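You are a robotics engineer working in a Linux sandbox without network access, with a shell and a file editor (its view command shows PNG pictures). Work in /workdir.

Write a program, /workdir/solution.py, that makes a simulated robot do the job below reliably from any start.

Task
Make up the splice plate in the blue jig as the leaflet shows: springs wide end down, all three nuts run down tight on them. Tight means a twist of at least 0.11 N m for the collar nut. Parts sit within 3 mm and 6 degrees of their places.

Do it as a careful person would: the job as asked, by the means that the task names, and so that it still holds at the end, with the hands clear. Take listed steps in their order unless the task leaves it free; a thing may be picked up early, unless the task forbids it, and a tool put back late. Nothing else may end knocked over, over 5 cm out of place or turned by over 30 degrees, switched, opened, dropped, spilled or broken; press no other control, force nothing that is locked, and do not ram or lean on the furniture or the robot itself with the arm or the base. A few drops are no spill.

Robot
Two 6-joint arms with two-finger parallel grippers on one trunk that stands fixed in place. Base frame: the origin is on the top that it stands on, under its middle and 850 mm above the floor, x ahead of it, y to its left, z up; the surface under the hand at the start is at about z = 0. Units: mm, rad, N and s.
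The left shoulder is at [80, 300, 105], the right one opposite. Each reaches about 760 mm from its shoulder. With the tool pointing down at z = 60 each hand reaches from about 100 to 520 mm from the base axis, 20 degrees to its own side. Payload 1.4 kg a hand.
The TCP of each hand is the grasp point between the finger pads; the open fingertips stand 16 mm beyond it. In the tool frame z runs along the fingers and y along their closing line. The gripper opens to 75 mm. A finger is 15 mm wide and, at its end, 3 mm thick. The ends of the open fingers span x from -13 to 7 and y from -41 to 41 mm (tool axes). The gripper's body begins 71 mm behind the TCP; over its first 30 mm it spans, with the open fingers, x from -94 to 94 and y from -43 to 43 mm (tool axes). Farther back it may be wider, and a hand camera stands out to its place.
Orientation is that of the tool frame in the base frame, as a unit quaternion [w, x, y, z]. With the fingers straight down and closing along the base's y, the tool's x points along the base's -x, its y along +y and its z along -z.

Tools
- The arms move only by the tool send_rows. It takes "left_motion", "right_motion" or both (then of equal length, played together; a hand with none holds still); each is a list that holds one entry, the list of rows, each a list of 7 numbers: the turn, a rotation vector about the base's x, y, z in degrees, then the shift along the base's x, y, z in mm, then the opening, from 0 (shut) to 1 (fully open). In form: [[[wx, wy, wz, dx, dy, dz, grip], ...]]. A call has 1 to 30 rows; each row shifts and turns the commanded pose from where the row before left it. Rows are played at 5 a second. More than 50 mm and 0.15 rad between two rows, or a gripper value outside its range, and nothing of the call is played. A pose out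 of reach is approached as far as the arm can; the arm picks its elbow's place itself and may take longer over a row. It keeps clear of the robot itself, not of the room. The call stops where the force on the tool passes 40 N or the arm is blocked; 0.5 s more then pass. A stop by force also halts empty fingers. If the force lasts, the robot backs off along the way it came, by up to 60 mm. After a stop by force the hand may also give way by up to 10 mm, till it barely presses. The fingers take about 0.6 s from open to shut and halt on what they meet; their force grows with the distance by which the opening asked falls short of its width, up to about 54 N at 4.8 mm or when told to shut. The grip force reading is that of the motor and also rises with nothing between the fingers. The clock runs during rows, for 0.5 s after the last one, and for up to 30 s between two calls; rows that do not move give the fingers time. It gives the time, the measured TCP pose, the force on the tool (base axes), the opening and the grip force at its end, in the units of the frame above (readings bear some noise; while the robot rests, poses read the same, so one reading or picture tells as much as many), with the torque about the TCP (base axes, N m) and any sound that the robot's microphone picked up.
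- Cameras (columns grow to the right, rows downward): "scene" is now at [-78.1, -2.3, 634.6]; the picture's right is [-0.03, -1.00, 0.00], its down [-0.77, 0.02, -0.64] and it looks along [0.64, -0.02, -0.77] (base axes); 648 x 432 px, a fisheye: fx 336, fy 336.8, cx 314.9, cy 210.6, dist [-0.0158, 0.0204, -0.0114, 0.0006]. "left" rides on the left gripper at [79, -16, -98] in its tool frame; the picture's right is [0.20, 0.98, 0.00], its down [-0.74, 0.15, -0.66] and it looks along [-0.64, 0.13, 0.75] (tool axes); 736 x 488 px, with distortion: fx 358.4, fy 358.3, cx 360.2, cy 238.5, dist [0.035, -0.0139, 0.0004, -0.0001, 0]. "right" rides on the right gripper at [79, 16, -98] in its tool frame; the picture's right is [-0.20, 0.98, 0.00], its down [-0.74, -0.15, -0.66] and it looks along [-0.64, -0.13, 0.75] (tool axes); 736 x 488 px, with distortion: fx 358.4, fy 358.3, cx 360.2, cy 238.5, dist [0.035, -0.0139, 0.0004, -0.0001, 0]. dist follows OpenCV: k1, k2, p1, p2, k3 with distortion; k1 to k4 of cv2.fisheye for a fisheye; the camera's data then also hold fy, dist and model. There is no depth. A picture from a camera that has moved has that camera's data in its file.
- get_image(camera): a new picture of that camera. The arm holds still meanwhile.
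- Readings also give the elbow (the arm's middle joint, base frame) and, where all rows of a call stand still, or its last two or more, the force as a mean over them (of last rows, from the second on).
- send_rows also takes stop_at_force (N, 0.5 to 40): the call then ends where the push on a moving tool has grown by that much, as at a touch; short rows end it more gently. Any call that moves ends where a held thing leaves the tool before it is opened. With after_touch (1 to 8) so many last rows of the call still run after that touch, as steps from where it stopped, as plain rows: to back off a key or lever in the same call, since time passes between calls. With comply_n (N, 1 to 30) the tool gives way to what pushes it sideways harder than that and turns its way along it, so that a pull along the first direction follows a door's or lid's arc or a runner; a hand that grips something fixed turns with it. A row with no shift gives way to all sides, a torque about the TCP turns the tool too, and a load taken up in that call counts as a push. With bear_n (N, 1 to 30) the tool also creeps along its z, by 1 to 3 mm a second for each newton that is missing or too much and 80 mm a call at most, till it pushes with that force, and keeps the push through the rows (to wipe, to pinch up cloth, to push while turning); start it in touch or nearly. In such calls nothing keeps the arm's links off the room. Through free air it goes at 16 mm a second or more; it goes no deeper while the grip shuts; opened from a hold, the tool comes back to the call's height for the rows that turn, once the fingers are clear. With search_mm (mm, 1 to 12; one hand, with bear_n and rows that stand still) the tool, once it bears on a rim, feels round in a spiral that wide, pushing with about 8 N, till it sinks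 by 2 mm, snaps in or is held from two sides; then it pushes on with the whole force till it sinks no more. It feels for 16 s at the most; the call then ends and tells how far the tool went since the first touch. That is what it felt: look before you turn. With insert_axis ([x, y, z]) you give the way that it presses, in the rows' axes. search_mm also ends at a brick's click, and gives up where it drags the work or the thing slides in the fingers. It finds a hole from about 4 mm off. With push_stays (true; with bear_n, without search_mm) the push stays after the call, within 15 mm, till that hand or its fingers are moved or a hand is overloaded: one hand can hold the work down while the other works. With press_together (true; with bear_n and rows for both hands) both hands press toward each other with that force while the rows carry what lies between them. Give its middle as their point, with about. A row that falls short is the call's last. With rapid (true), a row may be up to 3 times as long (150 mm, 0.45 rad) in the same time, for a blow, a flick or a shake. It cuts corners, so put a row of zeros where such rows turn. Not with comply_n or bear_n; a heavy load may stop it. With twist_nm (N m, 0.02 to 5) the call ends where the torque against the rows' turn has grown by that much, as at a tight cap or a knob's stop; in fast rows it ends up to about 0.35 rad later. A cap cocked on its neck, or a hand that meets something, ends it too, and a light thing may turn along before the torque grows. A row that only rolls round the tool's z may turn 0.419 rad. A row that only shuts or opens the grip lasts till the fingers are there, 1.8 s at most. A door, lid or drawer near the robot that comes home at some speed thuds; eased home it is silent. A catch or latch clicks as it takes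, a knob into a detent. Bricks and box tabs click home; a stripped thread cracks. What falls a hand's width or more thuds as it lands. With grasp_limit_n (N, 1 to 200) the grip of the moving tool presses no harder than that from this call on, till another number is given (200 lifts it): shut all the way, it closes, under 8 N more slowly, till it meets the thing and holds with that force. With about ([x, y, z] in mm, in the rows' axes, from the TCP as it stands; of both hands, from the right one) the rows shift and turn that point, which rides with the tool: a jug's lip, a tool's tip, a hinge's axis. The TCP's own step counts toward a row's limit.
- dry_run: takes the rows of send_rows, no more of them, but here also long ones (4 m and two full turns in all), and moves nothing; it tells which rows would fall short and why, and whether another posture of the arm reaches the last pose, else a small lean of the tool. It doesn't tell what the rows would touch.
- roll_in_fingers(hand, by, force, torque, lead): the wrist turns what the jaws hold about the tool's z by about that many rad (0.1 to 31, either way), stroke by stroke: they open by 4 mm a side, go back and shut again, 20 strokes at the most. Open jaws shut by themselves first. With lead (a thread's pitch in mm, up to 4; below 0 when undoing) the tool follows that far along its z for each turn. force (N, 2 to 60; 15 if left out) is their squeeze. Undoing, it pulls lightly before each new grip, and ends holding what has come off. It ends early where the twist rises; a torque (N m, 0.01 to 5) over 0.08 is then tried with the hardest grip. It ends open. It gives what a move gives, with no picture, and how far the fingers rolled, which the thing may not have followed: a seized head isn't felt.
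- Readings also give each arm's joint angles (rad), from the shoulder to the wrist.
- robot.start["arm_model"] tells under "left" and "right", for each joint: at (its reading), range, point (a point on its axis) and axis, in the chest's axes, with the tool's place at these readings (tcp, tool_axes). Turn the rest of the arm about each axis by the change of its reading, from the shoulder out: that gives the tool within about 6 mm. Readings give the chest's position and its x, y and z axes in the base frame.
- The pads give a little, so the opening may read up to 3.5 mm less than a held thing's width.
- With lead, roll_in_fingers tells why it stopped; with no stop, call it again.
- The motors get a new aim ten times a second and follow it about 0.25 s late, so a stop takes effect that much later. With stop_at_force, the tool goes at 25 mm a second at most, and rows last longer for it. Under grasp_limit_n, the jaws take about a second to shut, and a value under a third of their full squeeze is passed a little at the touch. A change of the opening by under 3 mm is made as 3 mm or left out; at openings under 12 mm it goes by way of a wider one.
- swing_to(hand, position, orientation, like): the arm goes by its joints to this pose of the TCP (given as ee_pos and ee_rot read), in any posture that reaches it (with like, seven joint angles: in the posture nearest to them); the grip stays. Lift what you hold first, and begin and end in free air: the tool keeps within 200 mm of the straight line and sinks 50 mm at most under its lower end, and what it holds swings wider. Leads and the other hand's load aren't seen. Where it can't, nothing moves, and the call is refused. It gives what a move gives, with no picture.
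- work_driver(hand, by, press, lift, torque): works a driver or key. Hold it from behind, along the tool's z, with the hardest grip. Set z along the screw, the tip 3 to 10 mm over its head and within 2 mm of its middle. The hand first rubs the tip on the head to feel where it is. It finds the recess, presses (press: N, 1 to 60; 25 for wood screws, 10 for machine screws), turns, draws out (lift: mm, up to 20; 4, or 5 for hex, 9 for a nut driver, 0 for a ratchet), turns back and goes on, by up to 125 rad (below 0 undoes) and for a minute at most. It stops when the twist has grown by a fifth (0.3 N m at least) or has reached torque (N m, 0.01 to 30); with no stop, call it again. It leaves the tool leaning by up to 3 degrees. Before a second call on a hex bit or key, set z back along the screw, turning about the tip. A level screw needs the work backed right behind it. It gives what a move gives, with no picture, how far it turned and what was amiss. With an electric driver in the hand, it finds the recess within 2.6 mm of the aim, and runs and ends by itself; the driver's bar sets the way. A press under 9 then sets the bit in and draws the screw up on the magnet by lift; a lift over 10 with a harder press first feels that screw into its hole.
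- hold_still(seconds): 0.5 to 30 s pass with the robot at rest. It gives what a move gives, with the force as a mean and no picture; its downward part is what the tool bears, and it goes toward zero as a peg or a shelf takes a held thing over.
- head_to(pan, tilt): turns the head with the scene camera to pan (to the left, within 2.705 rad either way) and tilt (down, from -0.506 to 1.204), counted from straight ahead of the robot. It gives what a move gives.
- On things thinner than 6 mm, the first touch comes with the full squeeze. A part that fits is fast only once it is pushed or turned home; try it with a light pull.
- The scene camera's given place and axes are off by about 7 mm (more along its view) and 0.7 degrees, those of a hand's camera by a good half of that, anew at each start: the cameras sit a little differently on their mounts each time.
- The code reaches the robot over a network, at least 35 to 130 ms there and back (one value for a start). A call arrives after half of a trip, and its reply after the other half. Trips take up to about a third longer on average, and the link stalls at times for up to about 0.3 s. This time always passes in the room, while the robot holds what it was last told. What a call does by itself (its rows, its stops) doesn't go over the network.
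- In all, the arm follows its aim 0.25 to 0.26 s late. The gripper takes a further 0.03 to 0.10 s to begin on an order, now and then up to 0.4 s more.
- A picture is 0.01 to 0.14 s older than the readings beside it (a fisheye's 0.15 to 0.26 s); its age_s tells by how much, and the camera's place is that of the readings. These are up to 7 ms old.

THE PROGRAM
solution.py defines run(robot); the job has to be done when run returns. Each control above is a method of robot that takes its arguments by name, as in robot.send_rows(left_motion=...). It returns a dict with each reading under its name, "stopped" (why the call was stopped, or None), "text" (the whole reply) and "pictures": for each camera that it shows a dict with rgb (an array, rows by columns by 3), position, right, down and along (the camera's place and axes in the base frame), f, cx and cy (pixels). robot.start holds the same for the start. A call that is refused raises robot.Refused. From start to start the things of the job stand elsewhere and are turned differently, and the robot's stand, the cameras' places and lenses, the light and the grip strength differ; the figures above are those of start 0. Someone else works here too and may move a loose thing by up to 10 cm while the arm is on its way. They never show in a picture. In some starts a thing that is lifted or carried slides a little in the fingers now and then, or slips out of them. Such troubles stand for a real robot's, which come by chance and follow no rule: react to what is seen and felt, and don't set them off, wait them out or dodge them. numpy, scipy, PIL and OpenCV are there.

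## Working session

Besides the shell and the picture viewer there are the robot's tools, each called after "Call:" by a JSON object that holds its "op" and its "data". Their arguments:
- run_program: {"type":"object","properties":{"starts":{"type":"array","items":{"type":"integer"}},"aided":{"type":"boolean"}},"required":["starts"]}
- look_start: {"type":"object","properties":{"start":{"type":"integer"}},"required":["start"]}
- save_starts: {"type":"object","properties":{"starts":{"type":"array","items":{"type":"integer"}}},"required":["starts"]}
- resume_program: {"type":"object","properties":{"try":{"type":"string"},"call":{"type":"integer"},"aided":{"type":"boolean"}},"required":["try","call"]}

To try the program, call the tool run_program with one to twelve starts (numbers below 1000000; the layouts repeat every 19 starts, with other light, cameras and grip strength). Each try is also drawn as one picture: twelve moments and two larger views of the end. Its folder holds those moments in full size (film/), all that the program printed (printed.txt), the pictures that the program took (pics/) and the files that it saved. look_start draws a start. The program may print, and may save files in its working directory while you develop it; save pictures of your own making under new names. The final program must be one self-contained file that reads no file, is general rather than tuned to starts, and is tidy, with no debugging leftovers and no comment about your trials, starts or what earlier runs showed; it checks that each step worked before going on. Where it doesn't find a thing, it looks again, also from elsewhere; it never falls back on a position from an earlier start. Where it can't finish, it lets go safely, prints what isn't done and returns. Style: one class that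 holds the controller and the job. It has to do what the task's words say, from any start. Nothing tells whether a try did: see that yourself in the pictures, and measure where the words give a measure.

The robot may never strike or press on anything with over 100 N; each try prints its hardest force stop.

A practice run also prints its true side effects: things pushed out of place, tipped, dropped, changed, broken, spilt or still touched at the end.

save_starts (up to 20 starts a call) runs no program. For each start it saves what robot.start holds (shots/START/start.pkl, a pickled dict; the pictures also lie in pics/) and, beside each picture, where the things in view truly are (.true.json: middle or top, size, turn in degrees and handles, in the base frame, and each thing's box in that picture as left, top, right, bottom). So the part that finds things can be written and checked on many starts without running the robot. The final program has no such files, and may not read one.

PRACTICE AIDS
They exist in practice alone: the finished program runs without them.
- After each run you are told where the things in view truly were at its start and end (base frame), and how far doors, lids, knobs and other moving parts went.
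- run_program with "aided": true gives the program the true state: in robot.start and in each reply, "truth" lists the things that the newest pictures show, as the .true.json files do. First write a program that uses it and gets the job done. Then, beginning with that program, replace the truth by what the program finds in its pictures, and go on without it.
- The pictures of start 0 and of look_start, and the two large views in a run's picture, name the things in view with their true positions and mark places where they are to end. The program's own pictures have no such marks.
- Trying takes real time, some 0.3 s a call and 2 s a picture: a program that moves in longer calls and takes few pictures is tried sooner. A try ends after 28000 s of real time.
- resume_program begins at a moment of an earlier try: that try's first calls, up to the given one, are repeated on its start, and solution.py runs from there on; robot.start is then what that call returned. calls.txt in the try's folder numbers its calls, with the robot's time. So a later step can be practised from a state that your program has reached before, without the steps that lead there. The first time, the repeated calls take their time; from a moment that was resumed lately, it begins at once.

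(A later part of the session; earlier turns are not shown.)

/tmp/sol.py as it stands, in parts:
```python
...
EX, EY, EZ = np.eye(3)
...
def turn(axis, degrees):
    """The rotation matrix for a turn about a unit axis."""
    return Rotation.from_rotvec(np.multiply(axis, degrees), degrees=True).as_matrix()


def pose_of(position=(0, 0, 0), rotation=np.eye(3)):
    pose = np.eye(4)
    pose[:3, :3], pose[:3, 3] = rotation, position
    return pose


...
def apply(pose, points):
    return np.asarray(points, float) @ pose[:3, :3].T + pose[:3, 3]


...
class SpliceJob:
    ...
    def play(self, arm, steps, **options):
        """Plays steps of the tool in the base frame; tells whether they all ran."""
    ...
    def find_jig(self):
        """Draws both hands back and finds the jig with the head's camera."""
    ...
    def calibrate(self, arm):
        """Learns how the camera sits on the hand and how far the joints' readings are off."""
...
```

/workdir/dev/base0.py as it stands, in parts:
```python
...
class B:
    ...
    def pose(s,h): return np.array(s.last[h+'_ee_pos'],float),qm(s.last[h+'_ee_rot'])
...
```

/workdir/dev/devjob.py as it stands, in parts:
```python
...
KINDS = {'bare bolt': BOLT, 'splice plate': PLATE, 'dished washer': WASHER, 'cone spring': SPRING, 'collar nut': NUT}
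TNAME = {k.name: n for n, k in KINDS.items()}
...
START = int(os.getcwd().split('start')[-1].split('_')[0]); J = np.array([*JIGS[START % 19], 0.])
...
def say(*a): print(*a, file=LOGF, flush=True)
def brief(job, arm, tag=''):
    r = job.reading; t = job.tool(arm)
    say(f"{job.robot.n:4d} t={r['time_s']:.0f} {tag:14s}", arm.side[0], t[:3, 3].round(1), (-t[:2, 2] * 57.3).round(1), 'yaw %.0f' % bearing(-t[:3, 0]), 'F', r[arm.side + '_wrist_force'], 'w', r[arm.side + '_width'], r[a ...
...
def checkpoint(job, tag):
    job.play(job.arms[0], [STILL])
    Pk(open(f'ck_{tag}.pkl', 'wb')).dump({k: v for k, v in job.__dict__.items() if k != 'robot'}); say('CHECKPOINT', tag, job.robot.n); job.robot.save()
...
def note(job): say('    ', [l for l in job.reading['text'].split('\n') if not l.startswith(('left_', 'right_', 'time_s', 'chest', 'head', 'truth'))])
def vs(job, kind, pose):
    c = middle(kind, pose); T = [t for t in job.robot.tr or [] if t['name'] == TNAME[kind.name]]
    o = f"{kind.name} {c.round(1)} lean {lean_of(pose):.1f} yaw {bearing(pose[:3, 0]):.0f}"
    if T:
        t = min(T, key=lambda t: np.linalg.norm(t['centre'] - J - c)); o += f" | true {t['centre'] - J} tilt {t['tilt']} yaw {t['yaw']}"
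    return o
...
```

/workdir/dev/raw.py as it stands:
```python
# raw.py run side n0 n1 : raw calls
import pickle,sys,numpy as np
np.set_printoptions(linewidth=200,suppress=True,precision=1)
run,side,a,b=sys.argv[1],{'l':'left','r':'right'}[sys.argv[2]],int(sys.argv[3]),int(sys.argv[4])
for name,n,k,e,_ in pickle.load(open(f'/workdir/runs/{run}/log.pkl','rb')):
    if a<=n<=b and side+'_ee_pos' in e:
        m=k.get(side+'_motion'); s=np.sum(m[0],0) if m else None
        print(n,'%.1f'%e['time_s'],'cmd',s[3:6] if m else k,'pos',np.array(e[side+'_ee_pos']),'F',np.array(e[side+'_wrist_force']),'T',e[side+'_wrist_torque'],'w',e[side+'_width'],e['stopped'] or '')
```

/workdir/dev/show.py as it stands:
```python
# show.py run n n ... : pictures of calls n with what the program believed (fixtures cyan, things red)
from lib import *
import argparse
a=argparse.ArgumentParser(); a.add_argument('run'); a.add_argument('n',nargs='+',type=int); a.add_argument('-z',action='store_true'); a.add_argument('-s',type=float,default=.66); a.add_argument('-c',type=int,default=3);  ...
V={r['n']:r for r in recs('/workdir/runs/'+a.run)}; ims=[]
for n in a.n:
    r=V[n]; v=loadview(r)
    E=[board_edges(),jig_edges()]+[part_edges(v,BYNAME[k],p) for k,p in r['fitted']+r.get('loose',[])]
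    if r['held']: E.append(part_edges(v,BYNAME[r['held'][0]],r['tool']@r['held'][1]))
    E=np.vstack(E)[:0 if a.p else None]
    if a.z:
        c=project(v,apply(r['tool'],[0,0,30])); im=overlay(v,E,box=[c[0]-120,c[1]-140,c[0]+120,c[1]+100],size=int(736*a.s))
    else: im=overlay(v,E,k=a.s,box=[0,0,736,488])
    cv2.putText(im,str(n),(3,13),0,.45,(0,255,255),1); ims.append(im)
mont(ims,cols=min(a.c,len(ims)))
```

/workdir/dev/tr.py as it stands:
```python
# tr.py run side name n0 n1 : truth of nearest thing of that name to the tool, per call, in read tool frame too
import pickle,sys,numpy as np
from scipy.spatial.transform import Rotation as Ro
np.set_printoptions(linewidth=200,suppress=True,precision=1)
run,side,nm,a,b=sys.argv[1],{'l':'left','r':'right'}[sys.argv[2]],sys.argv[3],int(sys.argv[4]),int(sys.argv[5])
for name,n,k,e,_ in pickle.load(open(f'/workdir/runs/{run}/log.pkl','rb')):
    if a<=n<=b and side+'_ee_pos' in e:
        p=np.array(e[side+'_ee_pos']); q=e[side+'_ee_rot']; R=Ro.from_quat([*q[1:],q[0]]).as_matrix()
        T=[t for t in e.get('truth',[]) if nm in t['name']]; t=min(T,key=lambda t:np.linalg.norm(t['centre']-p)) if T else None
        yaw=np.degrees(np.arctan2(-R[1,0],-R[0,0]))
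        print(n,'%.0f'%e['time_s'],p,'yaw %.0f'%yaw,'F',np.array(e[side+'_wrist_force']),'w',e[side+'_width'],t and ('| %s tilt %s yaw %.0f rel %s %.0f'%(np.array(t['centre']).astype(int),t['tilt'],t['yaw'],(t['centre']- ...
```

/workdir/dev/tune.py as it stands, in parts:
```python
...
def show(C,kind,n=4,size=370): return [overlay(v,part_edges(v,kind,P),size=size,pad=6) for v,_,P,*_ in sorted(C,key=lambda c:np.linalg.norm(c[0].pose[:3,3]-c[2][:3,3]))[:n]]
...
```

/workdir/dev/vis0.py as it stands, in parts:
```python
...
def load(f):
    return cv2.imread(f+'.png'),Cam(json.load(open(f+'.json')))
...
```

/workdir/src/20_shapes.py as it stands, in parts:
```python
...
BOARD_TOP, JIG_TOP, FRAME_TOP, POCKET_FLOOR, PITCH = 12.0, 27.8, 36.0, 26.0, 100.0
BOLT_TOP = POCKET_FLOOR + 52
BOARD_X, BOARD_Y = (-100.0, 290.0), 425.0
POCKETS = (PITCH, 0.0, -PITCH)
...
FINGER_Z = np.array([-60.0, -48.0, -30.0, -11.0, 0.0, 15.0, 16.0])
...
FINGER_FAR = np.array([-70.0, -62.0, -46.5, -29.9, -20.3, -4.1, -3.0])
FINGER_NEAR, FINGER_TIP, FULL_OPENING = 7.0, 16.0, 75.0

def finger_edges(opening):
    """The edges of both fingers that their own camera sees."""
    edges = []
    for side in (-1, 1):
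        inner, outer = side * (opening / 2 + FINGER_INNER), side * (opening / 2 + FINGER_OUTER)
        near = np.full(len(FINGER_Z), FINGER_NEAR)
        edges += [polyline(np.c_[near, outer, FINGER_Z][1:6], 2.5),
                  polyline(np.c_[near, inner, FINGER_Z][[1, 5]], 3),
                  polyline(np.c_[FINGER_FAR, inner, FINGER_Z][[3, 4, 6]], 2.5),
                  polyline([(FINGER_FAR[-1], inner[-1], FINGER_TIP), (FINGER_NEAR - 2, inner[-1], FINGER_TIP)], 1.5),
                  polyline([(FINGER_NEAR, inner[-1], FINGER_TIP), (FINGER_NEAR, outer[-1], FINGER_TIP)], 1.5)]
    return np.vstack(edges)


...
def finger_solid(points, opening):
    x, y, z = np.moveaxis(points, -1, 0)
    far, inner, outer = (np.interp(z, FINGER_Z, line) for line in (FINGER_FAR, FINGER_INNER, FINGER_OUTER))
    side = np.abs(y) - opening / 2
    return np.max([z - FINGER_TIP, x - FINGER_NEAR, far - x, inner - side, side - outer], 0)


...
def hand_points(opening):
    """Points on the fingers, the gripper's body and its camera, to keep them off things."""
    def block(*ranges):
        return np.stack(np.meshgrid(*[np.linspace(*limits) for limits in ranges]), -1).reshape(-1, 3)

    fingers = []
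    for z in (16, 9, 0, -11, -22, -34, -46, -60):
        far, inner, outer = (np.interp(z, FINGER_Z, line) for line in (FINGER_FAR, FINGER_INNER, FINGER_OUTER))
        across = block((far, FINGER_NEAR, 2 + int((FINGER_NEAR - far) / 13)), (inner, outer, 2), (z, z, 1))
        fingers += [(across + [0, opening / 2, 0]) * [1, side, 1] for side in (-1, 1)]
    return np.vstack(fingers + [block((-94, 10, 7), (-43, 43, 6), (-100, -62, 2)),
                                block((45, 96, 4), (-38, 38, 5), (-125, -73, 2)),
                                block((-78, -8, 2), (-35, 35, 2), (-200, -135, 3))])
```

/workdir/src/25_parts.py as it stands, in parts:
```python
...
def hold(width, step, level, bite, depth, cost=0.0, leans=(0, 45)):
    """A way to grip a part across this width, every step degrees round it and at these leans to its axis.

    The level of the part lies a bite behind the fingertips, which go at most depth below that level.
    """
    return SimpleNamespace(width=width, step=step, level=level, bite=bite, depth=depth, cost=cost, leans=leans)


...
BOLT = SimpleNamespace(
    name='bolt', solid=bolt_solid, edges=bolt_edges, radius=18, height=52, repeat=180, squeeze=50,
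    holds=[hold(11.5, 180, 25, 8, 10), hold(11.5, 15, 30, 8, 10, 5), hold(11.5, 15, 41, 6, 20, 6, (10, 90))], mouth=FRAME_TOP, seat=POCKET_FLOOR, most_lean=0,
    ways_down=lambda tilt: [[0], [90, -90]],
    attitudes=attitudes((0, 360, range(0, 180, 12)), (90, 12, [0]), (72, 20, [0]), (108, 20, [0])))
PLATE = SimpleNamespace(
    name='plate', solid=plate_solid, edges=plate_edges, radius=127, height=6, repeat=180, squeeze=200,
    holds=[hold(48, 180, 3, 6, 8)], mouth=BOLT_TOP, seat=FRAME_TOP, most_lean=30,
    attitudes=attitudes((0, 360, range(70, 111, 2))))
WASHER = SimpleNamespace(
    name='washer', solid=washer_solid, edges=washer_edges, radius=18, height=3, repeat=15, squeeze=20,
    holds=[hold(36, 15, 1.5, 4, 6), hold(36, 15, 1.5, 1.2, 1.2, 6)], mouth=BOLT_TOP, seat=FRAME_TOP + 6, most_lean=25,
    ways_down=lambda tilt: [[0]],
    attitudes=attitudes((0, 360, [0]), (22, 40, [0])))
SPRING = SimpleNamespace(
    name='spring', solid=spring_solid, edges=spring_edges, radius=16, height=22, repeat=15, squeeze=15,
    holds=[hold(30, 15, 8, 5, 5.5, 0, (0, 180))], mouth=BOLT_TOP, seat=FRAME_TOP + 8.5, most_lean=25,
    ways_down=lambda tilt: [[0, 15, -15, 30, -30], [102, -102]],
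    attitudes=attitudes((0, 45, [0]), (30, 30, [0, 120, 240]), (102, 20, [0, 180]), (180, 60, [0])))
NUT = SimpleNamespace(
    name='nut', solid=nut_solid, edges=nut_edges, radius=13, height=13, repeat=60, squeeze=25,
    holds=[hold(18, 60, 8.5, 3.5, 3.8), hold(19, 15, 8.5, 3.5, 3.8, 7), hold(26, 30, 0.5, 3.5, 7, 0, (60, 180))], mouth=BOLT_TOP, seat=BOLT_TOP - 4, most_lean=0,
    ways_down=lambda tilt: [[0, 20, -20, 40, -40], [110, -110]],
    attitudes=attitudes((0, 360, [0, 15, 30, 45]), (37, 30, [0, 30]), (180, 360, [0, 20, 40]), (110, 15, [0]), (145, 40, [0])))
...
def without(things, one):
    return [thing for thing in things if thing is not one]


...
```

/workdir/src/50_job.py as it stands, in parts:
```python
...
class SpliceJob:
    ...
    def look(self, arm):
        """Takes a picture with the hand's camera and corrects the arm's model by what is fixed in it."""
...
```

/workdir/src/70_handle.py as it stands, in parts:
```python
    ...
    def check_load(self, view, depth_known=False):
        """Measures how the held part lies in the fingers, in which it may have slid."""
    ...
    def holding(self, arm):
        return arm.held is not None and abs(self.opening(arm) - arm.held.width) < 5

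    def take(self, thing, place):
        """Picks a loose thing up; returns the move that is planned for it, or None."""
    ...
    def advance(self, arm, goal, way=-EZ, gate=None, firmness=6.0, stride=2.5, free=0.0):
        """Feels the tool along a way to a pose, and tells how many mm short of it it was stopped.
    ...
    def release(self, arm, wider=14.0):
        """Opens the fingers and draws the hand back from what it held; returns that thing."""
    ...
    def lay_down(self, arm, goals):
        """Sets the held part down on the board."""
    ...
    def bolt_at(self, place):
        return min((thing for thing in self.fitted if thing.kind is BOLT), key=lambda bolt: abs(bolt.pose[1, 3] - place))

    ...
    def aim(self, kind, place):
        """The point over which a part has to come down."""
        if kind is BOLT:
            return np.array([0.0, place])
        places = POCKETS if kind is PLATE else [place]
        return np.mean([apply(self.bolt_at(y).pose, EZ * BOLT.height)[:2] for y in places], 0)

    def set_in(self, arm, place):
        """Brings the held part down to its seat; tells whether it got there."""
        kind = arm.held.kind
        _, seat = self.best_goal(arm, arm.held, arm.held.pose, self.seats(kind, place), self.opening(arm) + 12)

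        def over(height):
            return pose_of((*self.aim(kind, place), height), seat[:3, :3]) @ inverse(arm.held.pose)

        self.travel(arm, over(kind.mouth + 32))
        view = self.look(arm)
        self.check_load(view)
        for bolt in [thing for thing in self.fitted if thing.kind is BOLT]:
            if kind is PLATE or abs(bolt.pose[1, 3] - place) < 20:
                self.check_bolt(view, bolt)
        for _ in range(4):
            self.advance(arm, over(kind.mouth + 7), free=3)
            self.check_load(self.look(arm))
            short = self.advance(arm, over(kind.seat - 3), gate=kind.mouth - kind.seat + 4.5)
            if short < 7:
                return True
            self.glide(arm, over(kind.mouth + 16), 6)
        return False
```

```bash
cd /workdir
python - <<'EOF'
p='src/20_shapes.py'; s=open(p).read()
s=s.replace("FINGER_NEAR, FINGER_TIP, FULL_OPENING = 7.0, 16.0, 75.0","FINGER_NEAR, FINGER_TIP, FULL_OPENING = 7.0, 17.5, 75.0")
s=s.replace("FINGER_TIP), (FINGER_NEAR - 2, inner[-1], FINGER_TIP)]","tip), (FINGER_NEAR - 2, inner[-1], tip)]").replace("inner[-1], FINGER_TIP), (FINGER_NEAR, outer[-1], FINGER_TIP)]","inner[-1], tip), (FINGER_NEAR, outer[-1], tip)]")
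s=s.replace("    edges = []\n    for side in (-1, 1):","    edges, tip = [], FINGER_Z[-1]\n    for side in (-1, 1):")
s=s.replace("np.max([z - FINGER_TIP,","np.max([z - FINGER_Z[-1],").replace("for z in (16, 9, 0,","for z in (FINGER_TIP, 9, 0,")
s=s.replace("BOLT_TOP = POCKET_FLOOR + 52","BOLT_TOP, PLATE_SEAT = POCKET_FLOOR + 52, 37.0")
open(p,'w').write(s)
p='src/25_parts.py'; s=open(p).read()
s=s.replace("seat=FRAME_TOP,","seat=PLATE_SEAT,").replace("seat=FRAME_TOP + 6","seat=PLATE_SEAT + 6").replace("seat=FRAME_TOP + 8.5","seat=PLATE_SEAT + 8.5")
s=s.replace("[hold(11.5, 180, 25, 8, 10), hold(11.5, 15, 30, 8, 10, 5)","[hold(11.5, 180, 24, 8, 10), hold(11.5, 15, 28, 8, 10, 5)")
open(p,'w').write(s)
p='src/70_handle.py'; s=open(p).read()
s=s.replace("""            short = self.advance(arm, over(kind.seat - 3), gate=kind.mouth - kind.seat + 4.5)
            if short < 7:
                return True
""","""            if self.advance(arm, over(kind.mouth - 6), gate=7.5) < 2 or kind is NUT:
                self.advance(arm, over(kind.seat - 3), gate=99, free=12)
                return True
""")
s=s.replace("                self.advance(arm, over(kind.seat - 3), gate=99, free=12)","                kind is NUT or self.advance(arm, over(kind.seat - 3), gate=99, free=12)")
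s=s.replace("places = POCKETS if kind is PLATE else [place]\n        return np.mean([apply(self.bolt_at(y).pose, EZ * BOLT.height)[:2] for y in places], 0)","return np.zeros(2) if kind is PLATE else apply(self.bolt_at(place).pose, EZ * BOLT.height)[:2]")
s=s.replace("if kind is PLATE or abs(bolt.pose[1, 3] - place) < 20:","if kind is not PLATE and abs(bolt.pose[1, 3] - place) < 20:")
open(p,'w').write(s)
EOF
cat > dev/e6.py <<'EOF'
def main(R, job):
    T0 = pickle.load(open('/workdir/dev/truth19.pkl', 'rb'))[START % 19]
    say('jig', job.find_jig())
    job.calibrate(job.arms[0])
    for t in T0:
        k = KINDS[t['name']]; job.loose.append(SimpleNamespace(kind=k, pose=pose_of(t['centre'] - J - EZ * k.height / 2, turn(EZ, t['yaw'])), match=1))
    place = 0
    for kind in (BOLT, PLATE, WASHER, SPRING, NUT):
        thing = max([t for t in job.loose if t.kind is kind], key=lambda t: t.pose[1, 3])
        for _ in range(4):
            move = job.take(thing, place)
            if move is None or not job.holding(move.grip.arm):
                t = min([t for t in R.tr if t['name'] == TNAME[kind.name]], key=lambda t: np.linalg.norm(t['centre'] - J - thing.pose[:3, 3]))
                thing.pose = pose_of(t['centre'] - J - EZ * kind.height / 2, turn(EZ, t['yaw'])); say('no take', t); job.arms[0].held = None
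                job.loose = without(job.loose, thing) + [thing]; continue
            arm = move.grip.arm; brief(job, arm, 'taken')
            if move.goals is None: break
            thing = job.lay_down(arm, move.goals)
        if kind is NUT:
            checkpoint(job, 'nutheld')
            if START == 16: aim = job.aim; job.aim = lambda k, p: aim(k, p) + [1.5, 0]
        ok = job.set_in(arm, place); brief(job, arm, f'set_in {ok}')
        if kind is NUT: break
        thing = job.release(arm); job.fitted.append(thing); say('    rest', vs(job, kind, thing.pose))
    job.__dict__.pop('aim', 0); job.check_load(job.look(arm)); checkpoint(job, 'nutset')
    def tell(tag):
        brief(job, arm, tag); note(job); say('    ', job.reading['left_wrist_torque'], [(t['name'][-6:], t['centre'] - J, t['tilt'], t['yaw']) for t in R.tr if t['name'] in KINDS and np.abs((t['centre'] - J)[:2]).max() < 30])
    tell('start')
    if START == 9:
        job.play(arm, [np.r_[0, 0, -0.07, 0, 0, -15]] * 6, bear_n=4); tell('own turn')
    for i in range(12):
        job.reading = R.roll_in_fingers(hand='left', by=6.3, force=15, torque=0.15, lead=1.75); tell('roll')
        if i in (0, 4): job.look(arm)
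        if 'twist' in job.reading['text'] and i > 6: break
    job.look(arm); checkpoint(job, 'end')
EOF
dev/build.sh dev/e6.py
```

```text
1467 solution.py
```

Call:
{"op": "run_program", "data": {"starts": [14,9,16], "aided": true}}

```text
start 14: the program ran to its end; ended at 379 s after 203 calls; force stops 0; side effects: none; picture: runs/012_start14/film.png
truly, at the start (base frame, mm): splice plate middle [230.0, 493.0, 27.0], turned -90.0 degrees; bare bolt middle [449.0, 489.0, 38.0], turned -40.0 degrees; dished washer middle [230.0, -55.0, 23.0], turned -90.0 degrees; cone spring middle [300.0, -55.0, 23.0], turned -90.0 degrees; bare bolt middle [146.0, 482.0, 38.0], turned 18.0 degrees; dished washer middle [230.0, -120.0, 23.0], turned -90.0 degrees; cone spring middle [300.0, -120.0, 23.0], turned -90.0 degrees; bare bolt middle [158.0, 318.0, 38.0], turned -27.0 degrees; dished washer middle [230.0, -185.0, 23.0], turned -90.0 degrees; cone spring middle [300.0, -185.0, 23.0], turned -90.0 degrees; collar nut middle [200.0, 26.0, 19.0], turned 115.0 degrees; collar nut middle [370.0, -120.0, 19.0], turned -90.0 degrees; collar nut middle [449.0, -224.0, 19.0], turned -19.0 degrees; leaflet middle [423.0, 200.0, 145.0], turned -90.0 degrees; green kit board middle [325.0, 200.0, 12.0], turned -90.0 degrees; bolt jig middle [230.0, 200.0, 24.0], turned -90.0 degrees
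truly, at the end (base frame, mm): splice plate middle [231.0, 199.0, 40.0], turned 88.0 degrees; bare bolt middle [230.0, 200.0, 52.0], turned -91.0 degrees; dished washer middle [229.0, 201.0, 44.0], turned -94.0 degrees; cone spring middle [228.0, 203.0, 57.0], turned -36.0 degrees; bare bolt middle [146.0, 482.0, 38.0], turned 18.0 degrees; dished washer middle [230.0, -120.0, 23.0], turned -90.0 degrees; cone spring middle [300.0, -120.0, 23.0], turned -90.0 degrees; bare bolt middle [158.0, 318.0, 38.0], turned -27.0 degrees; dished washer middle [230.0, -185.0, 23.0], turned -90.0 degrees; cone spring middle [300.0, -185.0, 23.0], turned -90.0 degrees; collar nut middle [230.0, 200.0, 78.0], turned 135.0 degrees; collar nut middle [370.0, -120.0, 19.0], turned -90.0 degrees; collar nut middle [449.0, -224.0, 19.0], turned -19.0 degrees; bolt jig middle [230.0, 200.0, 24.0], turned -90.0 degrees; green kit board middle [325.0, 200.0, 12.0], turned -90.0 degrees; ring spanner middle [196.0, -453.0, 4.0], turned -78.0 degrees
truly, parts that move: flange nut turns from 0 (shut) to 3703 (open) degrees: 0 at the start, 0 to 0 on the way, 0 at the end

start 9: the program ran to its end; ended at 748 s after 228 calls; force stops 0; side effects: sp plate is still touched; sp washer0 is still touched; sp spring0 is still touched; picture: runs/012_start9/film.png
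truly, at the start (base frame, mm): splice plate middle [280.0, 443.0, 27.0], turned -90.0 degrees; bare bolt middle [207.0, 361.0, 38.0], turned -55.0 degrees; dished washer middle [280.0, -105.0, 23.0], turned -90.0 degrees; cone spring middle [350.0, -105.0, 23.0], turned -90.0 degrees; bare bolt middle [446.0, 557.0, 38.0], turned -95.0 degrees; dished washer middle [280.0, -170.0, 23.0], turned -90.0 degrees; cone spring middle [357.0, -192.0, 23.0], turned 168.0 degrees; bare bolt middle [213.0, 176.0, 38.0], turned 153.0 degrees; dished washer middle [280.0, -235.0, 23.0], turned -90.0 degrees; cone spring middle [370.0, -242.0, 23.0], turned -7.0 degrees; collar nut middle [186.0, -69.0, 19.0], turned 134.0 degrees; collar nut middle [420.0, -170.0, 19.0], turned -90.0 degrees; collar nut middle [511.0, -256.0, 19.0], turned -64.0 degrees; bolt jig middle [280.0, 150.0, 24.0], turned -90.0 degrees; green kit board middle [375.0, 150.0, 12.0], turned -90.0 degrees; leaflet middle [473.0, 150.0, 145.0], turned -90.0 degrees
truly, at the end (base frame, mm): splice plate middle [281.0, 146.0, 40.0], turned 91.0 degrees; bare bolt middle [207.0, 361.0, 38.0], turned -55.0 degrees; dished washer middle [282.0, 147.0, 45.0], turned -135.0 degrees; cone spring middle [279.0, 146.0, 57.0], turned -91.0 degrees; bare bolt middle [280.0, 149.0, 52.0], turned -90.0 degrees; dished washer middle [280.0, -170.0, 23.0], turned -90.0 degrees; cone spring middle [357.0, -192.0, 23.0], turned 168.0 degrees; bare bolt middle [213.0, 176.0, 38.0], turned 153.0 degrees; dished washer middle [280.0, -235.0, 23.0], turned -90.0 degrees; cone spring middle [370.0, -242.0, 23.0], turned -7.0 degrees; collar nut middle [280.0, 149.0, 76.0], turned 127.0 degrees; collar nut middle [420.0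, -170.0, 19.0], turned -90.0 degrees; collar nut middle [511.0, -256.0, 19.0], turned -64.0 degrees; bolt jig middle [280.0, 150.0, 24.0], turned -90.0 degrees; green kit board middle [375.0, 150.0, 12.0], turned -90.0 degrees; ring spanner middle [246.0, -503.0, 4.0], turned -78.0 degrees
truly, parts that move: flange nut turns from 0 (shut) to 3703 (open) degrees: 0 at the start, 0 to 0 on the way, 0 at the end

start 16: the program ran to its end; ended at 478 s after 208 calls; force stops 0; side effects: sp nut0 is still touched; picture: runs/012_start16/film.png
truly, at the start (base frame, mm): splice plate middle [280.0, 443.0, 27.0], turned -90.0 degrees; bare bolt middle [445.0, 401.0, 38.0], turned -2.0 degrees; dished washer middle [280.0, -105.0, 23.0], turned -90.0 degrees; cone spring middle [373.0, -99.0, 23.0], turned 87.0 degrees; bare bolt middle [222.0, 448.0, 38.0], turned -94.0 degrees; dished washer middle [280.0, -170.0, 23.0], turned -90.0 degrees; cone spring middle [350.0, -170.0, 23.0], turned -90.0 degrees; bare bolt middle [450.0, 499.0, 38.0], turned -50.0 degrees; dished washer middle [280.0, -235.0, 23.0], turned -90.0 degrees; cone spring middle [380.0, -289.0, 17.0], turned 177.0 degrees; collar nut middle [347.0, 114.0, 19.0], turned 155.0 degrees; collar nut middle [340.0, -222.0, 19.0], turned -20.0 degrees; collar nut middle [493.0, -284.0, 13.0], turned -150.0 degrees; bolt jig middle [280.0, 150.0, 24.0], turned -90.0 degrees; green kit board middle [375.0, 150.0, 12.0], turned -90.0 degrees; leaflet middle [473.0, 150.0, 145.0], turned -90.0 degrees
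truly, at the end (base frame, mm): splice plate middle [279.0, 149.0, 40.0], turned 88.0 degrees; bare bolt middle [445.0, 401.0, 38.0], turned -2.0 degrees; dished washer middle [280.0, 152.0, 45.0], turned -152.0 degrees; cone spring middle [279.0, 153.0, 57.0], turned 160.0 degrees; dished washer middle [280.0, -170.0, 23.0], turned -90.0 degrees; cone spring middle [350.0, -170.0, 23.0], turned -90.0 degrees; bare bolt middle [279.0, 150.0, 52.0], turned -92.0 degrees; dished washer middle [280.0, -235.0, 23.0], turned -90.0 degrees; cone spring middle [380.0, -289.0, 17.0], turned 177.0 degrees; collar nut middle [278.0, 150.0, 74.0], turned 99.0 degrees; collar nut middle [340.0, -222.0, 19.0], turned -20.0 degrees; collar nut middle [493.0, -284.0, 13.0], turned -150.0 degrees; bolt jig middle [280.0, 150.0, 24.0], turned -90.0 degrees; green kit board middle [375.0, 150.0, 12.0], turned -90.0 degrees; leaflet middle [473.0, 150.0, 145.0], turned -90.0 degrees; ring spanner middle [246.0, -503.0, 4.0], turned -78.0 degrees
truly, parts that move: flange nut turns from 0 (shut) to 3703 (open) degrees: 0 at the start, 0 to 0 on the way, 0 at the end
```

```bash
cd /workdir; f(){ sed -n '/CHECKPOINT nutheld/,$p' runs/012_start$1/dev.txt | sed "s/array//g; s/('e bolt/(B/; s/(' plate[^)]*)[^)]*), //; s/('washer[^)]*)[^)]*), //; s/'lar nut'/N/" | cut -c1-250; }; f 14 | head -36
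```

```text
CHECKPOINT nutheld 172
 174  load 0.57 d [ 0.4 -0.1 -0.6 -0.1 -1.3 -0.1] nut [ -0.3   1.7 119.6] lean 1.5 yaw 149 | true [  1.   1. 117.] tilt 1 yaw -151.0 jump [-0.  -0.   0.2]
 174  bolt 0.47 bolt [ 0.1  1.3 52. ] lean 0.3 yaw 90 | true [ 0.  1. 52.] tilt 0 yaw -90.0
 180  adv 6 short -1.3 miss [ 0.1  0.2 -1.3 -0.  -0.   0.1] F [1.0, -0.4, 1.4]
 181  load 0.60 d [ 0.4 -0.2 -0.5 -0.1 -0.1 -0. ] nut [-0.2  1.3 91.3] lean 0.2 yaw 150 | true [ 1.  1. 87.] tilt 1 yaw -150.0 jump [-0.  -0.1  0.6]
 185  adv 4 short 8.6 miss [-1.  -0.   8.6 -0.3  0.4  0.4] F [2.4, -3.6, 10.8]
 185 t=225 set_in True    l [  0.4   0.8 102. ] [ 1.7 -0.3] yaw -31 F [2.4, -3.6, 10.8] w 19.8 22.5
 186  load 0.58 d [ 0.2 -0.  -0.5 -0.  -0.5 -0. ] nut [-1.5  1.4 87.4] lean 0.6 yaw 150 | true [ 0.  1. 84.] tilt 0 yaw -149.0 jump [-0.3  0.3 -0.2]
CHECKPOINT nutset 187
 187 t=226 start          l [ -0.    1.1 101.8] [ 1.7 -0.1] yaw -31 F [2.4, -2.7, 11.4] w 19.8 22.3
     ["left joints allow a turn about the tool's z of: [2.094, -2.269]"]
     [0.04, -0.02, 0.02] [(B', ([ 0.,  1., 52.]), 0, -90.0), ('spring', ([-1.,  3., 57.]), 0, -34.0), ('ar nut', ([ 0.,  1., 84.]), 0, -149.0)]
 188 t=256 roll           l [ -2.3   1.4 104.7] [1.1 0.3] yaw -28 F [-0.6, 0.4, -0.8] w 31.5 0.0
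     ['fingers rolled: 6.301', 'strokes: 4']
     [-0.03, 0.02, 0.03] [(B', ([ 0.,  0., 52.]), 0, -91.0), ('spring', ([-1.,  3., 57.]), 0, -35.0), ('ar nut', ([ 0.,  0., 82.]), 0, -117.0)]
 190 t=297 roll           l [ -1.4   0.9 103.8] [1.1 0.3] yaw -24 F [-1.4, 2.0, -1.2] w 28.5 0.0
     ['fingers rolled: 6.301', 'strokes: 4']
     [-0.05, -0.01, 0.03] [(B', ([ 0.,  0., 52.]), 0, -92.0), ('spring', ([-1.,  3., 57.]), 0, -36.0), ('ar nut', ([ 0.,  0., 80.]), 0, -113.0)]
 191 t=340 roll           l [  0.4   1.3 103.1] [0.7 0.6] yaw -21 F [-2.3, 1.5, -0.5] w 28.5 0.0
     ['fingers rolled: 6.301', 'strokes: 4']
     [-0.08, 0.02, 0.01] [(B', ([ 0.,  0., 52.]), 0, -92.0), ('spring', ([-1.,  3., 57.]), 0, -37.0), ('ar nut', ([ 0.,  0., 79.]), 0, -109.0)]
   STOP 192 roll_in_fingers the grip shut on nothing
 192 t=361 roll           l [ -3.7  -4.  104.9] [1.4 0. ] yaw 51 F [1.6, -0.4, 0.2] w 3.6 0.0
     ['fingers rolled: 1.92', 'strokes: 2', 'stopped: the grip shut on nothing']
     [-0.02, 0.05, 0.0] [(B', ([ 0.,  0., 52.]), 0, -91.0), ('spring', ([-2.,  3., 57.]), 0, -36.0), ('ar nut', ([ 0.,  0., 78.]), 0, 135.0)]
   STOP 193 roll_in_fingers the jaws are shut, and hold nothing
 193 t=363 roll           l [ -2.4  -4.3 104.7] [1.2 0.2] yaw 52 F [0.2, 1.5, -0.1] w 0.0 35.4
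     ['fingers rolled: 0.0', 'strokes: 0', 'stopped: the jaws are shut, and hold nothing']
     [-0.01, 0.02, -0.03] [(B', ([ 0.,  0., 52.]), 0, -91.0), ('spring', ([-2.,  3., 57.]), 0, -36.0), ('ar nut', ([ 0.,  0., 78.]), 0, 135.0)]
   STOP 195 roll_in_fingers the jaws are shut, and hold nothing
 195 t=365 roll           l [ -3.   -4.5 104.2] [1.3 0.1] yaw 51 F [-0.3, -0.1, -0.5] w 0.0 35.8
     ['fingers rolled: 0.0', 'strokes: 0', 'stopped: the jaws are shut, and hold nothing']
     [-0.03, 0.02, -0.01] [(B', ([ 0.,  0., 52.]), 0, -91.0), ('spring', ([-2.,  3., 57.]), 0, -36.0), ('ar nut', ([ 0.,  0., 78.]), 0, 135.0)]
   STOP 196 roll_in_fingers the jaws are shut, and hold nothing
 196 t=367 roll           l [ -2.9  -4.5 104.3] [1.3 0.1] yaw 51 F [-0.7, -0.3, -0.4] w 0.0 35.9
     ['fingers rolled: 0.0', 'strokes: 0', 'stopped: the jaws are shut, and hold nothing']
```

```bash
cd /workdir; cat > dev/nutlog.sh <<'EOF'
sed -n '/CHECKPOINT nutheld/,$p' /workdir/runs/$1/dev.txt | grep -v STOP | sed "s/array//g; s/('e bolt/(B/; s/(' plate[^)]*)[^)]*), //; s/('washer[^)]*)[^)]*), //; s/'ar nut'/N/; s/'spring'/S/; s/fingers rolled//; s/\. *,/,/g; s/  */ /g" | awk '/^ [0-9]+ /{printf "\n"} {printf "%s",$0}' | cut -c1-290
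EOF
bash dev/nutlog.sh 012_start9 | head -24; bash dev/nutlog.sh 012_start16 | head -24; sed -n '/plan washer/,/CHECKPOINT nutheld/p' runs/012_start14/dev.txt | cut -c1-140 | grep -v plan
```

```text
CHECKPOINT nutheld 194
 196 load 0.62 d [ 0.5 -0. -0.1 -0. -0.4 -0.1] nut [ 0.4 0.3 118.9] lean 0.9 yaw 89 | true [ 1. 0. 117.] tilt 1 yaw -150.0 jump [-0.2 -0.4 1.1]
 196 bolt 0.38 bolt [ 0.2 0.2 52. ] lean 0.0 yaw 90 | true [ 0. 0. 52.] tilt 0 yaw -90.0
 202 adv 6 short -0.4 miss [ 0.7 -0. -0.4 -0. 0. 0.1] F [-1.1, -1.0, 1.7]
 203 load 0.64 d [ 0.1 0.1 0.6 0. 1.5 -0.1] nut [ 0.6 0.3 90.1] lean 1.6 yaw 90 | true [ 0. 1. 90.] tilt 1 yaw -149.0 jump [-0.4 0.2 -0.5]
 209 adv 6 short 5.3 miss [-0.5 -0.6 5.3 -0.4 -0. 0. ] F [3.5, -1.5, 8.9]
 209 t=237 set_in True l [ -0.3 -0.5 100.1] [-1. 0.9] yaw -30 F [3.5, -1.5, 8.9] w 19.8 23.8
 210 load 0.59 d [-0.2 -0. 0.3 -0. 0.6 -0. ] nut [ 0. -0.7 83.4] lean 0.6 yaw 90 | true [ 0. 0. 84.] tilt 0 yaw -149.0 jump [ 0.2 0. -0.1]CHECKPOINT nutset 211
 211 t=238 start l [ -0.1 -0.5 100. ] [-0.8 1. ] yaw -30 F [3.6, -1.7, 9.5] w 19.8 24.6 ["left joints allow a turn about the tool's z of: [2.269, -2.094]"] [0.0, -0.04, 0.0] [(S, ([ 0, -3, 57.]), 0, -84.0), (B', ([ 0, 0, 52.]), 0, -90.0), (N, ([ 0, 0, 84.]), 0, -149.0)]
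 212 t=239 own turn l [ -1.4 -1.2 100.5] [-1.3 -1. ] yaw -117 F [2.7, -1.0, 2.5] w 19.8 24.6 ["left joints allow a turn about the tool's z of: [0.698, -3.665]"] [-0.1, 0.01, 0.03] [(S, ([ 0, -3, 57.]), 1, -85.0), (B', ([-1, 0, 52.]), 1, -90.0), (N, ([-1, 0, 83.]), 1, 125.0)]
 213 t=310 roll l [-1.2 -3.5 95.1] [-1.4 -0.1] yaw -154 F [0.7, 0.4, 0.1] w 32.3 0.0 [': 6.301', 'strokes: 7'] [-0.02, -0.02, 0.03] [(S, ([ 1, -3, 57.]), 0, -86.0), (B', ([ 0, 0, 52.]), 0, -91.0), (N, ([ 0, 0, 81.]), 0, 136.0)]
 215 t=351 roll l [ 2.1 -2.6 85.4] [-1.1 -0.9] yaw 32 F [-1.1, 0.1, -0.7] w 38.4 0.1 [': 6.301', 'strokes: 4'] [-0.03, 0.04, 0.02] [(S, ([-2, -1, 57.]), 0, -89.0), (B', ([ 0, 0, 52.]), 0, -92.0), (N, ([ 0, 0, 80.]), 0, 142.0)]
 216 t=383 roll l [ 2.8 -1. 80.2] [-1. -1.2] yaw 37 F [-2.8, 0.6, -0.1] w 37.7 0.1 [': 6.301', 'strokes: 4'] [0.06, 0.04, 0.04] [(S, ([-2, -2, 57.]), 0, 79.0), (B', ([ 0, 0, 52.]), 0, -92.0), (N, ([ 0, 0, 78.]), 0, 146.0)]
 217 t=415 roll l [ 2.9 -2.5 75.8] [-1.2 -1.2] yaw 42 F [1.1, 0.0, -0.4] w 38.3 0.0 [': 6.301', 'strokes: 4'] [0.02, 0.05, 0.04] [(S, ([ 0, 0, 57.]), 0, 79.0), (B', ([ 0, 0, 52.]), 0, -92.0), (N, ([ 0, 0, 76.]), 0, 168.0)]
 218 t=435 roll l [ 0.9 -5.7 76.7] [-0.8 -1.3] yaw -134 F [1.4, -0.4, -0.3] w 40.7 0.1 [': 6.283', 'strokes: 3'] [0.06, 0.04, 0.06] [(S, ([ 1, -1, 57.]), 0, 84.0), (B', ([ 0, -1, 52.]), 0, -91.0), (N, ([ 0, -1, 76.]), 0, 153.0)]
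 220 t=465 roll l [ 1.9 -9.5 75.6] [-0.7 -1.2] yaw -130 F [3.7, -1.6, 0.5] w 41.0 0.1 [': 6.283', 'strokes: 3'] [0.04, 0.04, 0.03] [(S, ([ 0, -3, 57.]), 0, 88.0), (B', ([ 0, -1, 52.]), 0, -90.0), (N, ([ 0, -1, 76.]), 0, 150.0)]
 221 t=507 roll l [ 1.3 -11.3 72.8] [-0.5 -0.9] yaw -130 F [2.7, -2.5, -0.3] w 62.9 0.0 [': 6.301', 'strokes: 3'] [0.02, 0.07, 0.07] [(S, ([ 1, -4, 57.]), 0, 87.0), (B', ([ 0, -1, 52.]), 0, -90.0), (N, ([ 0, -1, 76.]), 0, 145.0)]
 222 t=570 roll l [-2.2 -4.6 70.5] [-1.8 -1.3] yaw -139 F [2.0, -0.7, 0.5] w 43.6 0.0 [': 6.248', 'strokes: 6'] [0.04, -0.01, 0.04] [(S, ([-1, -4, 57.]), 0, 114.0), (B', ([ 0, -1, 52.]), 0, -90.0), (N, ([ 0, -1, 76.]), 0, 146.0)]
 223 t=601 roll l [-1.9 -6.3 68. ] [-1.6 -1.1] yaw -135 F [2.6, -1.5, 1.0] w 44.5 0.1 [': 6.283', 'strokes: 3'] [0.02, 0.02, 0.03] [(S, ([ 0, -4, 57.]), 0, 118.0), (B', ([ 0, -1, 52.]), 0, -90.0), (N, ([ 0, -1, 76.]), 0, 127.0)]
 224 t=632 roll l [ 3. -8.9 65. ] [-1.2 -1.1] yaw -130 F [2.5, -2.8, -0.3] w 46.5 0.0 [': 6.283', 'strokes: 3'] [0.01, 0.03, -0.01] [(S, ([ 3, -2, 57.]), 0, 125.0), (B', ([ 0, -1, 52.]), 0, -90.0), (N, ([ 0, -1, 76.]), 0, 127.0)]
 225 t=694 roll l [-7. -5.5 63. ] [-2.1 -1. ] yaw -163 F [2.6, -2.1, 1.5] w 47.1 0.0 [': 3.351', 'strokes: 7'] [0.0, -0.04, 0.04] [(S, ([-1, -3, 57.]), 0, -101.0), (B', ([ 0, -1, 52.]), 0, -90.0), (N, ([ 0, -1, 76.]), 0, 126.0)]
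 226 t=747 roll l [-13.1 -8. 62.6] [-2.9 -1.6] yaw -164 F [2.1, -0.8, 2.1] w 31.1 13.1 [': 0.052', 'strokes: 3', 'stopped: the arm has no room for the strokes'] [0.01, 0.04, 0.02] [(S, ([-1, -4, 57.]), 1, -91.0), (B', ([ 0, -1, 52.]), 0, -90.0), (N, ([ 0, -1, 76.]), 0, 127.0)]CHECKPOINT en
CHECKPOINT nutheld 179
 181 load 0.60 d [-0.3 -0.2 0.1 -0.1 0.2 -0. ] nut [ 0.8 1.5 119. ] lean 0.7 yaw 90 | true [ 0. 1. 118.] tilt 1 yaw -149.0 jump [ 0.2 -0.3 0.3]
 181 bolt 0.29 bolt [-0.6 0.3 52. ] lean 0.5 yaw 90 | true [ 0. 1. 52.] tilt 0 yaw -90.0
 186 adv 5 short 0.4 miss [ 0.3 -0.1 0.4 -0.1 -0.1 0.2] F [1.9, -0.9, -0.1]
 187 load 0.60 d [ 0.4 -0. -0.9 -0.1 -0.5 -0.1] nut [-0. 0.6 93.6] lean 0.4 yaw 90 | true [ 1. 1. 91.] tilt 0 yaw -148.0 jump [-0.9 0. 0.8]
 194 adv 7 short 7.2 miss [-0.9 0.3 7.2 0. 0.2 0.2] F [2.2, -4.4, 11.0]
 194 t=217 set_in True l [ 1.6 0.3 101. ] [0.2 0.1] yaw -28 F [2.2, -4.4, 11.0] w 19.8 21.8
 195 load 0.57 d [ 0.3 -0.1 -0.4 -0.1 -0.2 -0.1] nut [-0.3 0.4 86.3] lean 0.2 yaw 90 | true [ 1. 1. 84.] tilt 0 yaw -148.0 jump [-0. -0.3 0.2]CHECKPOINT nutset 196
 196 t=218 start l [ 1.5 -0.1 101.2] [0.2 0.4] yaw -28 F [2.6, -2.2, 11.0] w 19.8 21.1 ["left joints allow a turn about the tool's z of: [2.269, -2.094]"] [-0.01, -0.06, 0.03] [(S, ([ 0, 4, 57.]), 0, 162.0), (B', ([ 0, 1, 52.]), 0, -90.0), (N, ([ 1, 1, 84.]), 0, -148.0)]
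 197 t=246 roll l [ 2.1 -2.8 99.1] [-0.5 0.1] yaw -22 F [2.8, -0.8, 1.1] w 31.9 0.1 [': 6.301', 'strokes: 4'] [0.0, -0.02, 0.05] [(S, ([ 0, 3, 57.]), 0, 160.0), (B', ([ 0, 0, 52.]), 0, -92.0), (N, ([ 0, 0, 82.]), 0, -143.0)]
 199 t=284 roll l [ 1.7 -2.7 95.5] [-0.9 -0.6] yaw -28 F [1.2, -2.0, 0.9] w 32.2 0.0 [': 6.301', 'strokes: 6'] [-0.01, 0.01, 0.01] [(S, ([ 0, 3, 57.]), 0, 161.0), (B', ([ 0, 0, 52.]), 0, -92.0), (N, ([ 0, 0, 80.]), 0, -120.0)]
 200 t=327 roll l [ 1.9 -0.6 92.5] [-0.4 -0.1] yaw 34 F [-2.1, 2.2, -0.8] w 28.8 0.0 [': 6.301', 'strokes: 5'] [-0.07, -0.04, -0.01] [(S, ([ 0, 3, 57.]), 0, 161.0), (B', ([ 0, 0, 52.]), 0, -92.0), (N, ([ 0, 0, 78.]), 0, -130.0)]
 201 t=365 roll l [-0.8 2. 92.1] [-1.1 0.2] yaw -99 F [2.6, -2.2, 0.7] w 39.4 0.1 [': 6.301', 'strokes: 5'] [0.0, -0.03, 0.06] [(S, ([ 0, 2, 57.]), 0, 161.0), (B', ([ 0, 0, 52.]), 0, -92.0), (N, ([ 0, 0, 77.]), 0, -115.0)]
 202 t=407 roll l [-2.2 -1.4 90.9] [-1.3 1. ] yaw -104 F [1.6, -1.9, -1.0] w 51.1 0.0 [': 6.301', 'strokes: 5'] [-0.08, -0.04, 0.01] [(S, ([ 0, 3, 57.]), 0, 161.0), (B', ([ 0, 0, 52.]), 0, -92.0), (N, ([ 0, 0, 75.]), 0, -76.0)]
 204 t=450 roll l [ 0.4 -1.8 89.1] [-1.1 -0.6] yaw -10 F [-2.0, 1.4, -0.6] w 28.8 0.0 [': 3.979', 'strokes: 6', 'stopped: the twist at the wrist rose to the torque asked for'] [0.02, 0.02, -0.01] [(S, ([-1, 2, 57.]), 0, 162.0), (B', ([-1, 0, 52.]), 0, -90.0), (N, ([-1, 0, 74.]), 0, 101.0)]
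 205 t=465 roll l [ 0.9 -4. 89. ] [-1.8 -0.5] yaw -53 F [2.7, -1.9, 1.1] w 31.9 0.1 [': 0.716', 'strokes: 2', 'stopped: the twist at the wrist rose to the torque asked for'] [0.0, -0.04, -0.05] [(S, ([ 0, 3, 57.]), 0, 161.0), (B', ([ 0, 0, 52.]), 0, -92.0), (N, ([ 0, 0, 74.]), 0, 99.0)]
 206 t=477 roll l [-1.1 -3.1 89.2] [-2.2 -0.9] yaw -57 F [-1.4, 1.3, -0.6] w 28.5 0.0 [': 0.0', 'strokes: 2', 'stopped: the twist at the wrist rose to the torque asked for'] [0.02, 0.0, -0.06] [(S, ([ 0, 3, 57.]), 0, 161.0), (B', ([ 0, 0, 52.]), 0, -91.0), (N, ([ 0, 0, 74.]), 0, 99.0)]CHEC
  94  locate True 0.91 washer [  -4.5 -255.3   22.8] lean 0.0 yaw 0 | true [   0. -255.   23.] tilt 0 yaw -90.0
  96  locate True 0.84 washer [  -6.2 -256.6   22.6] lean 0.1 yaw 0 | true [   0. -255.   23.] tilt 0 yaw -90.0
 100  adv 4 short -1.4 miss [-1.2  0.2 -1.4  0.2  0.1  0.2] F [1.8, -2.0, 0.7]
 102 t=133 taken          l [  -4.7 -259.2   60.9] [-0.   0.4] yaw -30 F [0.6, -1.0, -1.7] w 35.1 16.6
 104  load 0.58 d [ 0.2  0.2  0.9  0.1  1.6 -0. ] washer [ -1.3   0.9 114.6] lean 1.8 yaw 0 | true [ -1.   0. 112.] tilt 3 yaw -90.0 jump [0
 104  bolt 0.46 bolt [-0.7  1.4 52. ] lean 0.1 yaw 90 | true [ 0.  1. 52.] tilt 0 yaw -90.0
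 109  adv 5 short 0.3 miss [ 0.7  0.1  0.3 -0.  -0.2 -0.2] F [-1.1, 0.3, 0.9]
 110  load 0.58 d [-0.2  0.   0.4  0.2  2.6 -0. ] washer [ 0.5  0.9 86.7] lean 2.6 yaw -0 | true [ 1.  1. 84.] tilt 3 yaw -90.0 jump [ 0.3 -
 115  adv 5 short 0.2 miss [-0.1 -0.6  0.2 -0.1  0.1  0. ] F [2.6, -1.9, 0.5]
 121  adv 6 short 8.2 miss [-0.3  0.   8.2 -0.1  0.   0.2] F [0.0, -1.4, 13.8]
 121 t=151 set_in True    l [-3.2  2.2 63. ] [-3.8  1.7] yaw -30 F [0.0, -1.4, 13.8] w 35.1 16.2
    rest washer [-1.   1.4 49.7] lean 0.1 yaw 0 | true [-1.  1. 44.] tilt 0 yaw -92.0
 126  locate True 0.96 spring [  69.6 -256.2   21.6] lean 0.2 yaw -0 | true [  70. -255.   23.] tilt 0 yaw -90.0
 128  locate True 0.93 spring [  68.6 -256.7   21.6] lean 0.0 yaw -86 | true [  70. -255.   23.] tilt 0 yaw -90.0
 132  adv 4 short 0.5 miss [ 0.4  0.3  0.5  0.1 -0.1 -0. ] F [3.9, -5.6, 0.3]
 134 t=169 taken          l [  69.6 -259.1   59.8] [0.  0.9] yaw -90 F [0.6, -0.4, -2.2] w 30.6 13.3
 136  load 0.64 d [-0.4  0.4 -0.3 -0.2  0.5  0.1] spring [ -3.2   1.9 122.7] lean 0.7 yaw -31 | true [ -5.   2. 123.] tilt 1 yaw -35.0 jump 
 136  bolt 0.40 bolt [-0.8  1.4 52. ] lean 0.2 yaw 90 | true [ 0.  1. 52.] tilt 0 yaw -90.0
 142  adv 6 short -0.9 miss [-0.3 -0.2 -0.9  0.1  0.   0.2] F [2.4, -1.8, 1.6]
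 143  load 0.58 d [ 0.   0.1 -0.  -0.1 -0.1 -0.1] spring [-0.9  1.1 96.1] lean 0.3 yaw -30 | true [-3.  2. 95.] tilt 0 yaw -34.0 jump [ 0.3 
 151  adv 8 short -0.4 miss [ 0.3  0.3 -0.4 -0.1 -0.1 -0. ] F [1.0, -1.6, 1.2]
 158  adv 7 short 3.8 miss [ 0.7 -0.5  3.8 -0.  -0.1 -0.3] F [0.6, 0.8, 8.1]
 158 t=190 set_in True    l [-1.   0.9 67.1] [-0.3  0.7] yaw -35 F [0.6, 0.8, 8.1] w 30.6 13.2
    rest spring [-0.1  0.8 57.3] lean 0.1 yaw -30 | true [-1.  3. 57.] tilt 0 yaw -34.0
 163  locate True 0.84 nut [ -29.6 -174.6   20.4] lean 0.3 yaw -6 | true [ -30. -174.   19.] tilt 0 yaw 115.0
 165  locate True 0.88 nut [ -29.4 -174.2   21.1] lean 0.3 yaw 56 | true [ -30. -174.   19.] tilt 0 yaw 115.0
 169  adv 4 short 0.0 miss [ 0.3 -0.1  0.  -0.1 -0.1 -0.1] F [-0.2, -0.5, 1.8]
 171 t=210 taken          l [ -28.2 -177.    62.8] [-0.3  0.3] yaw -126 F [1.1, 0.3, -2.5] w 19.8 22.2
CHECKPOINT nutheld 172
```

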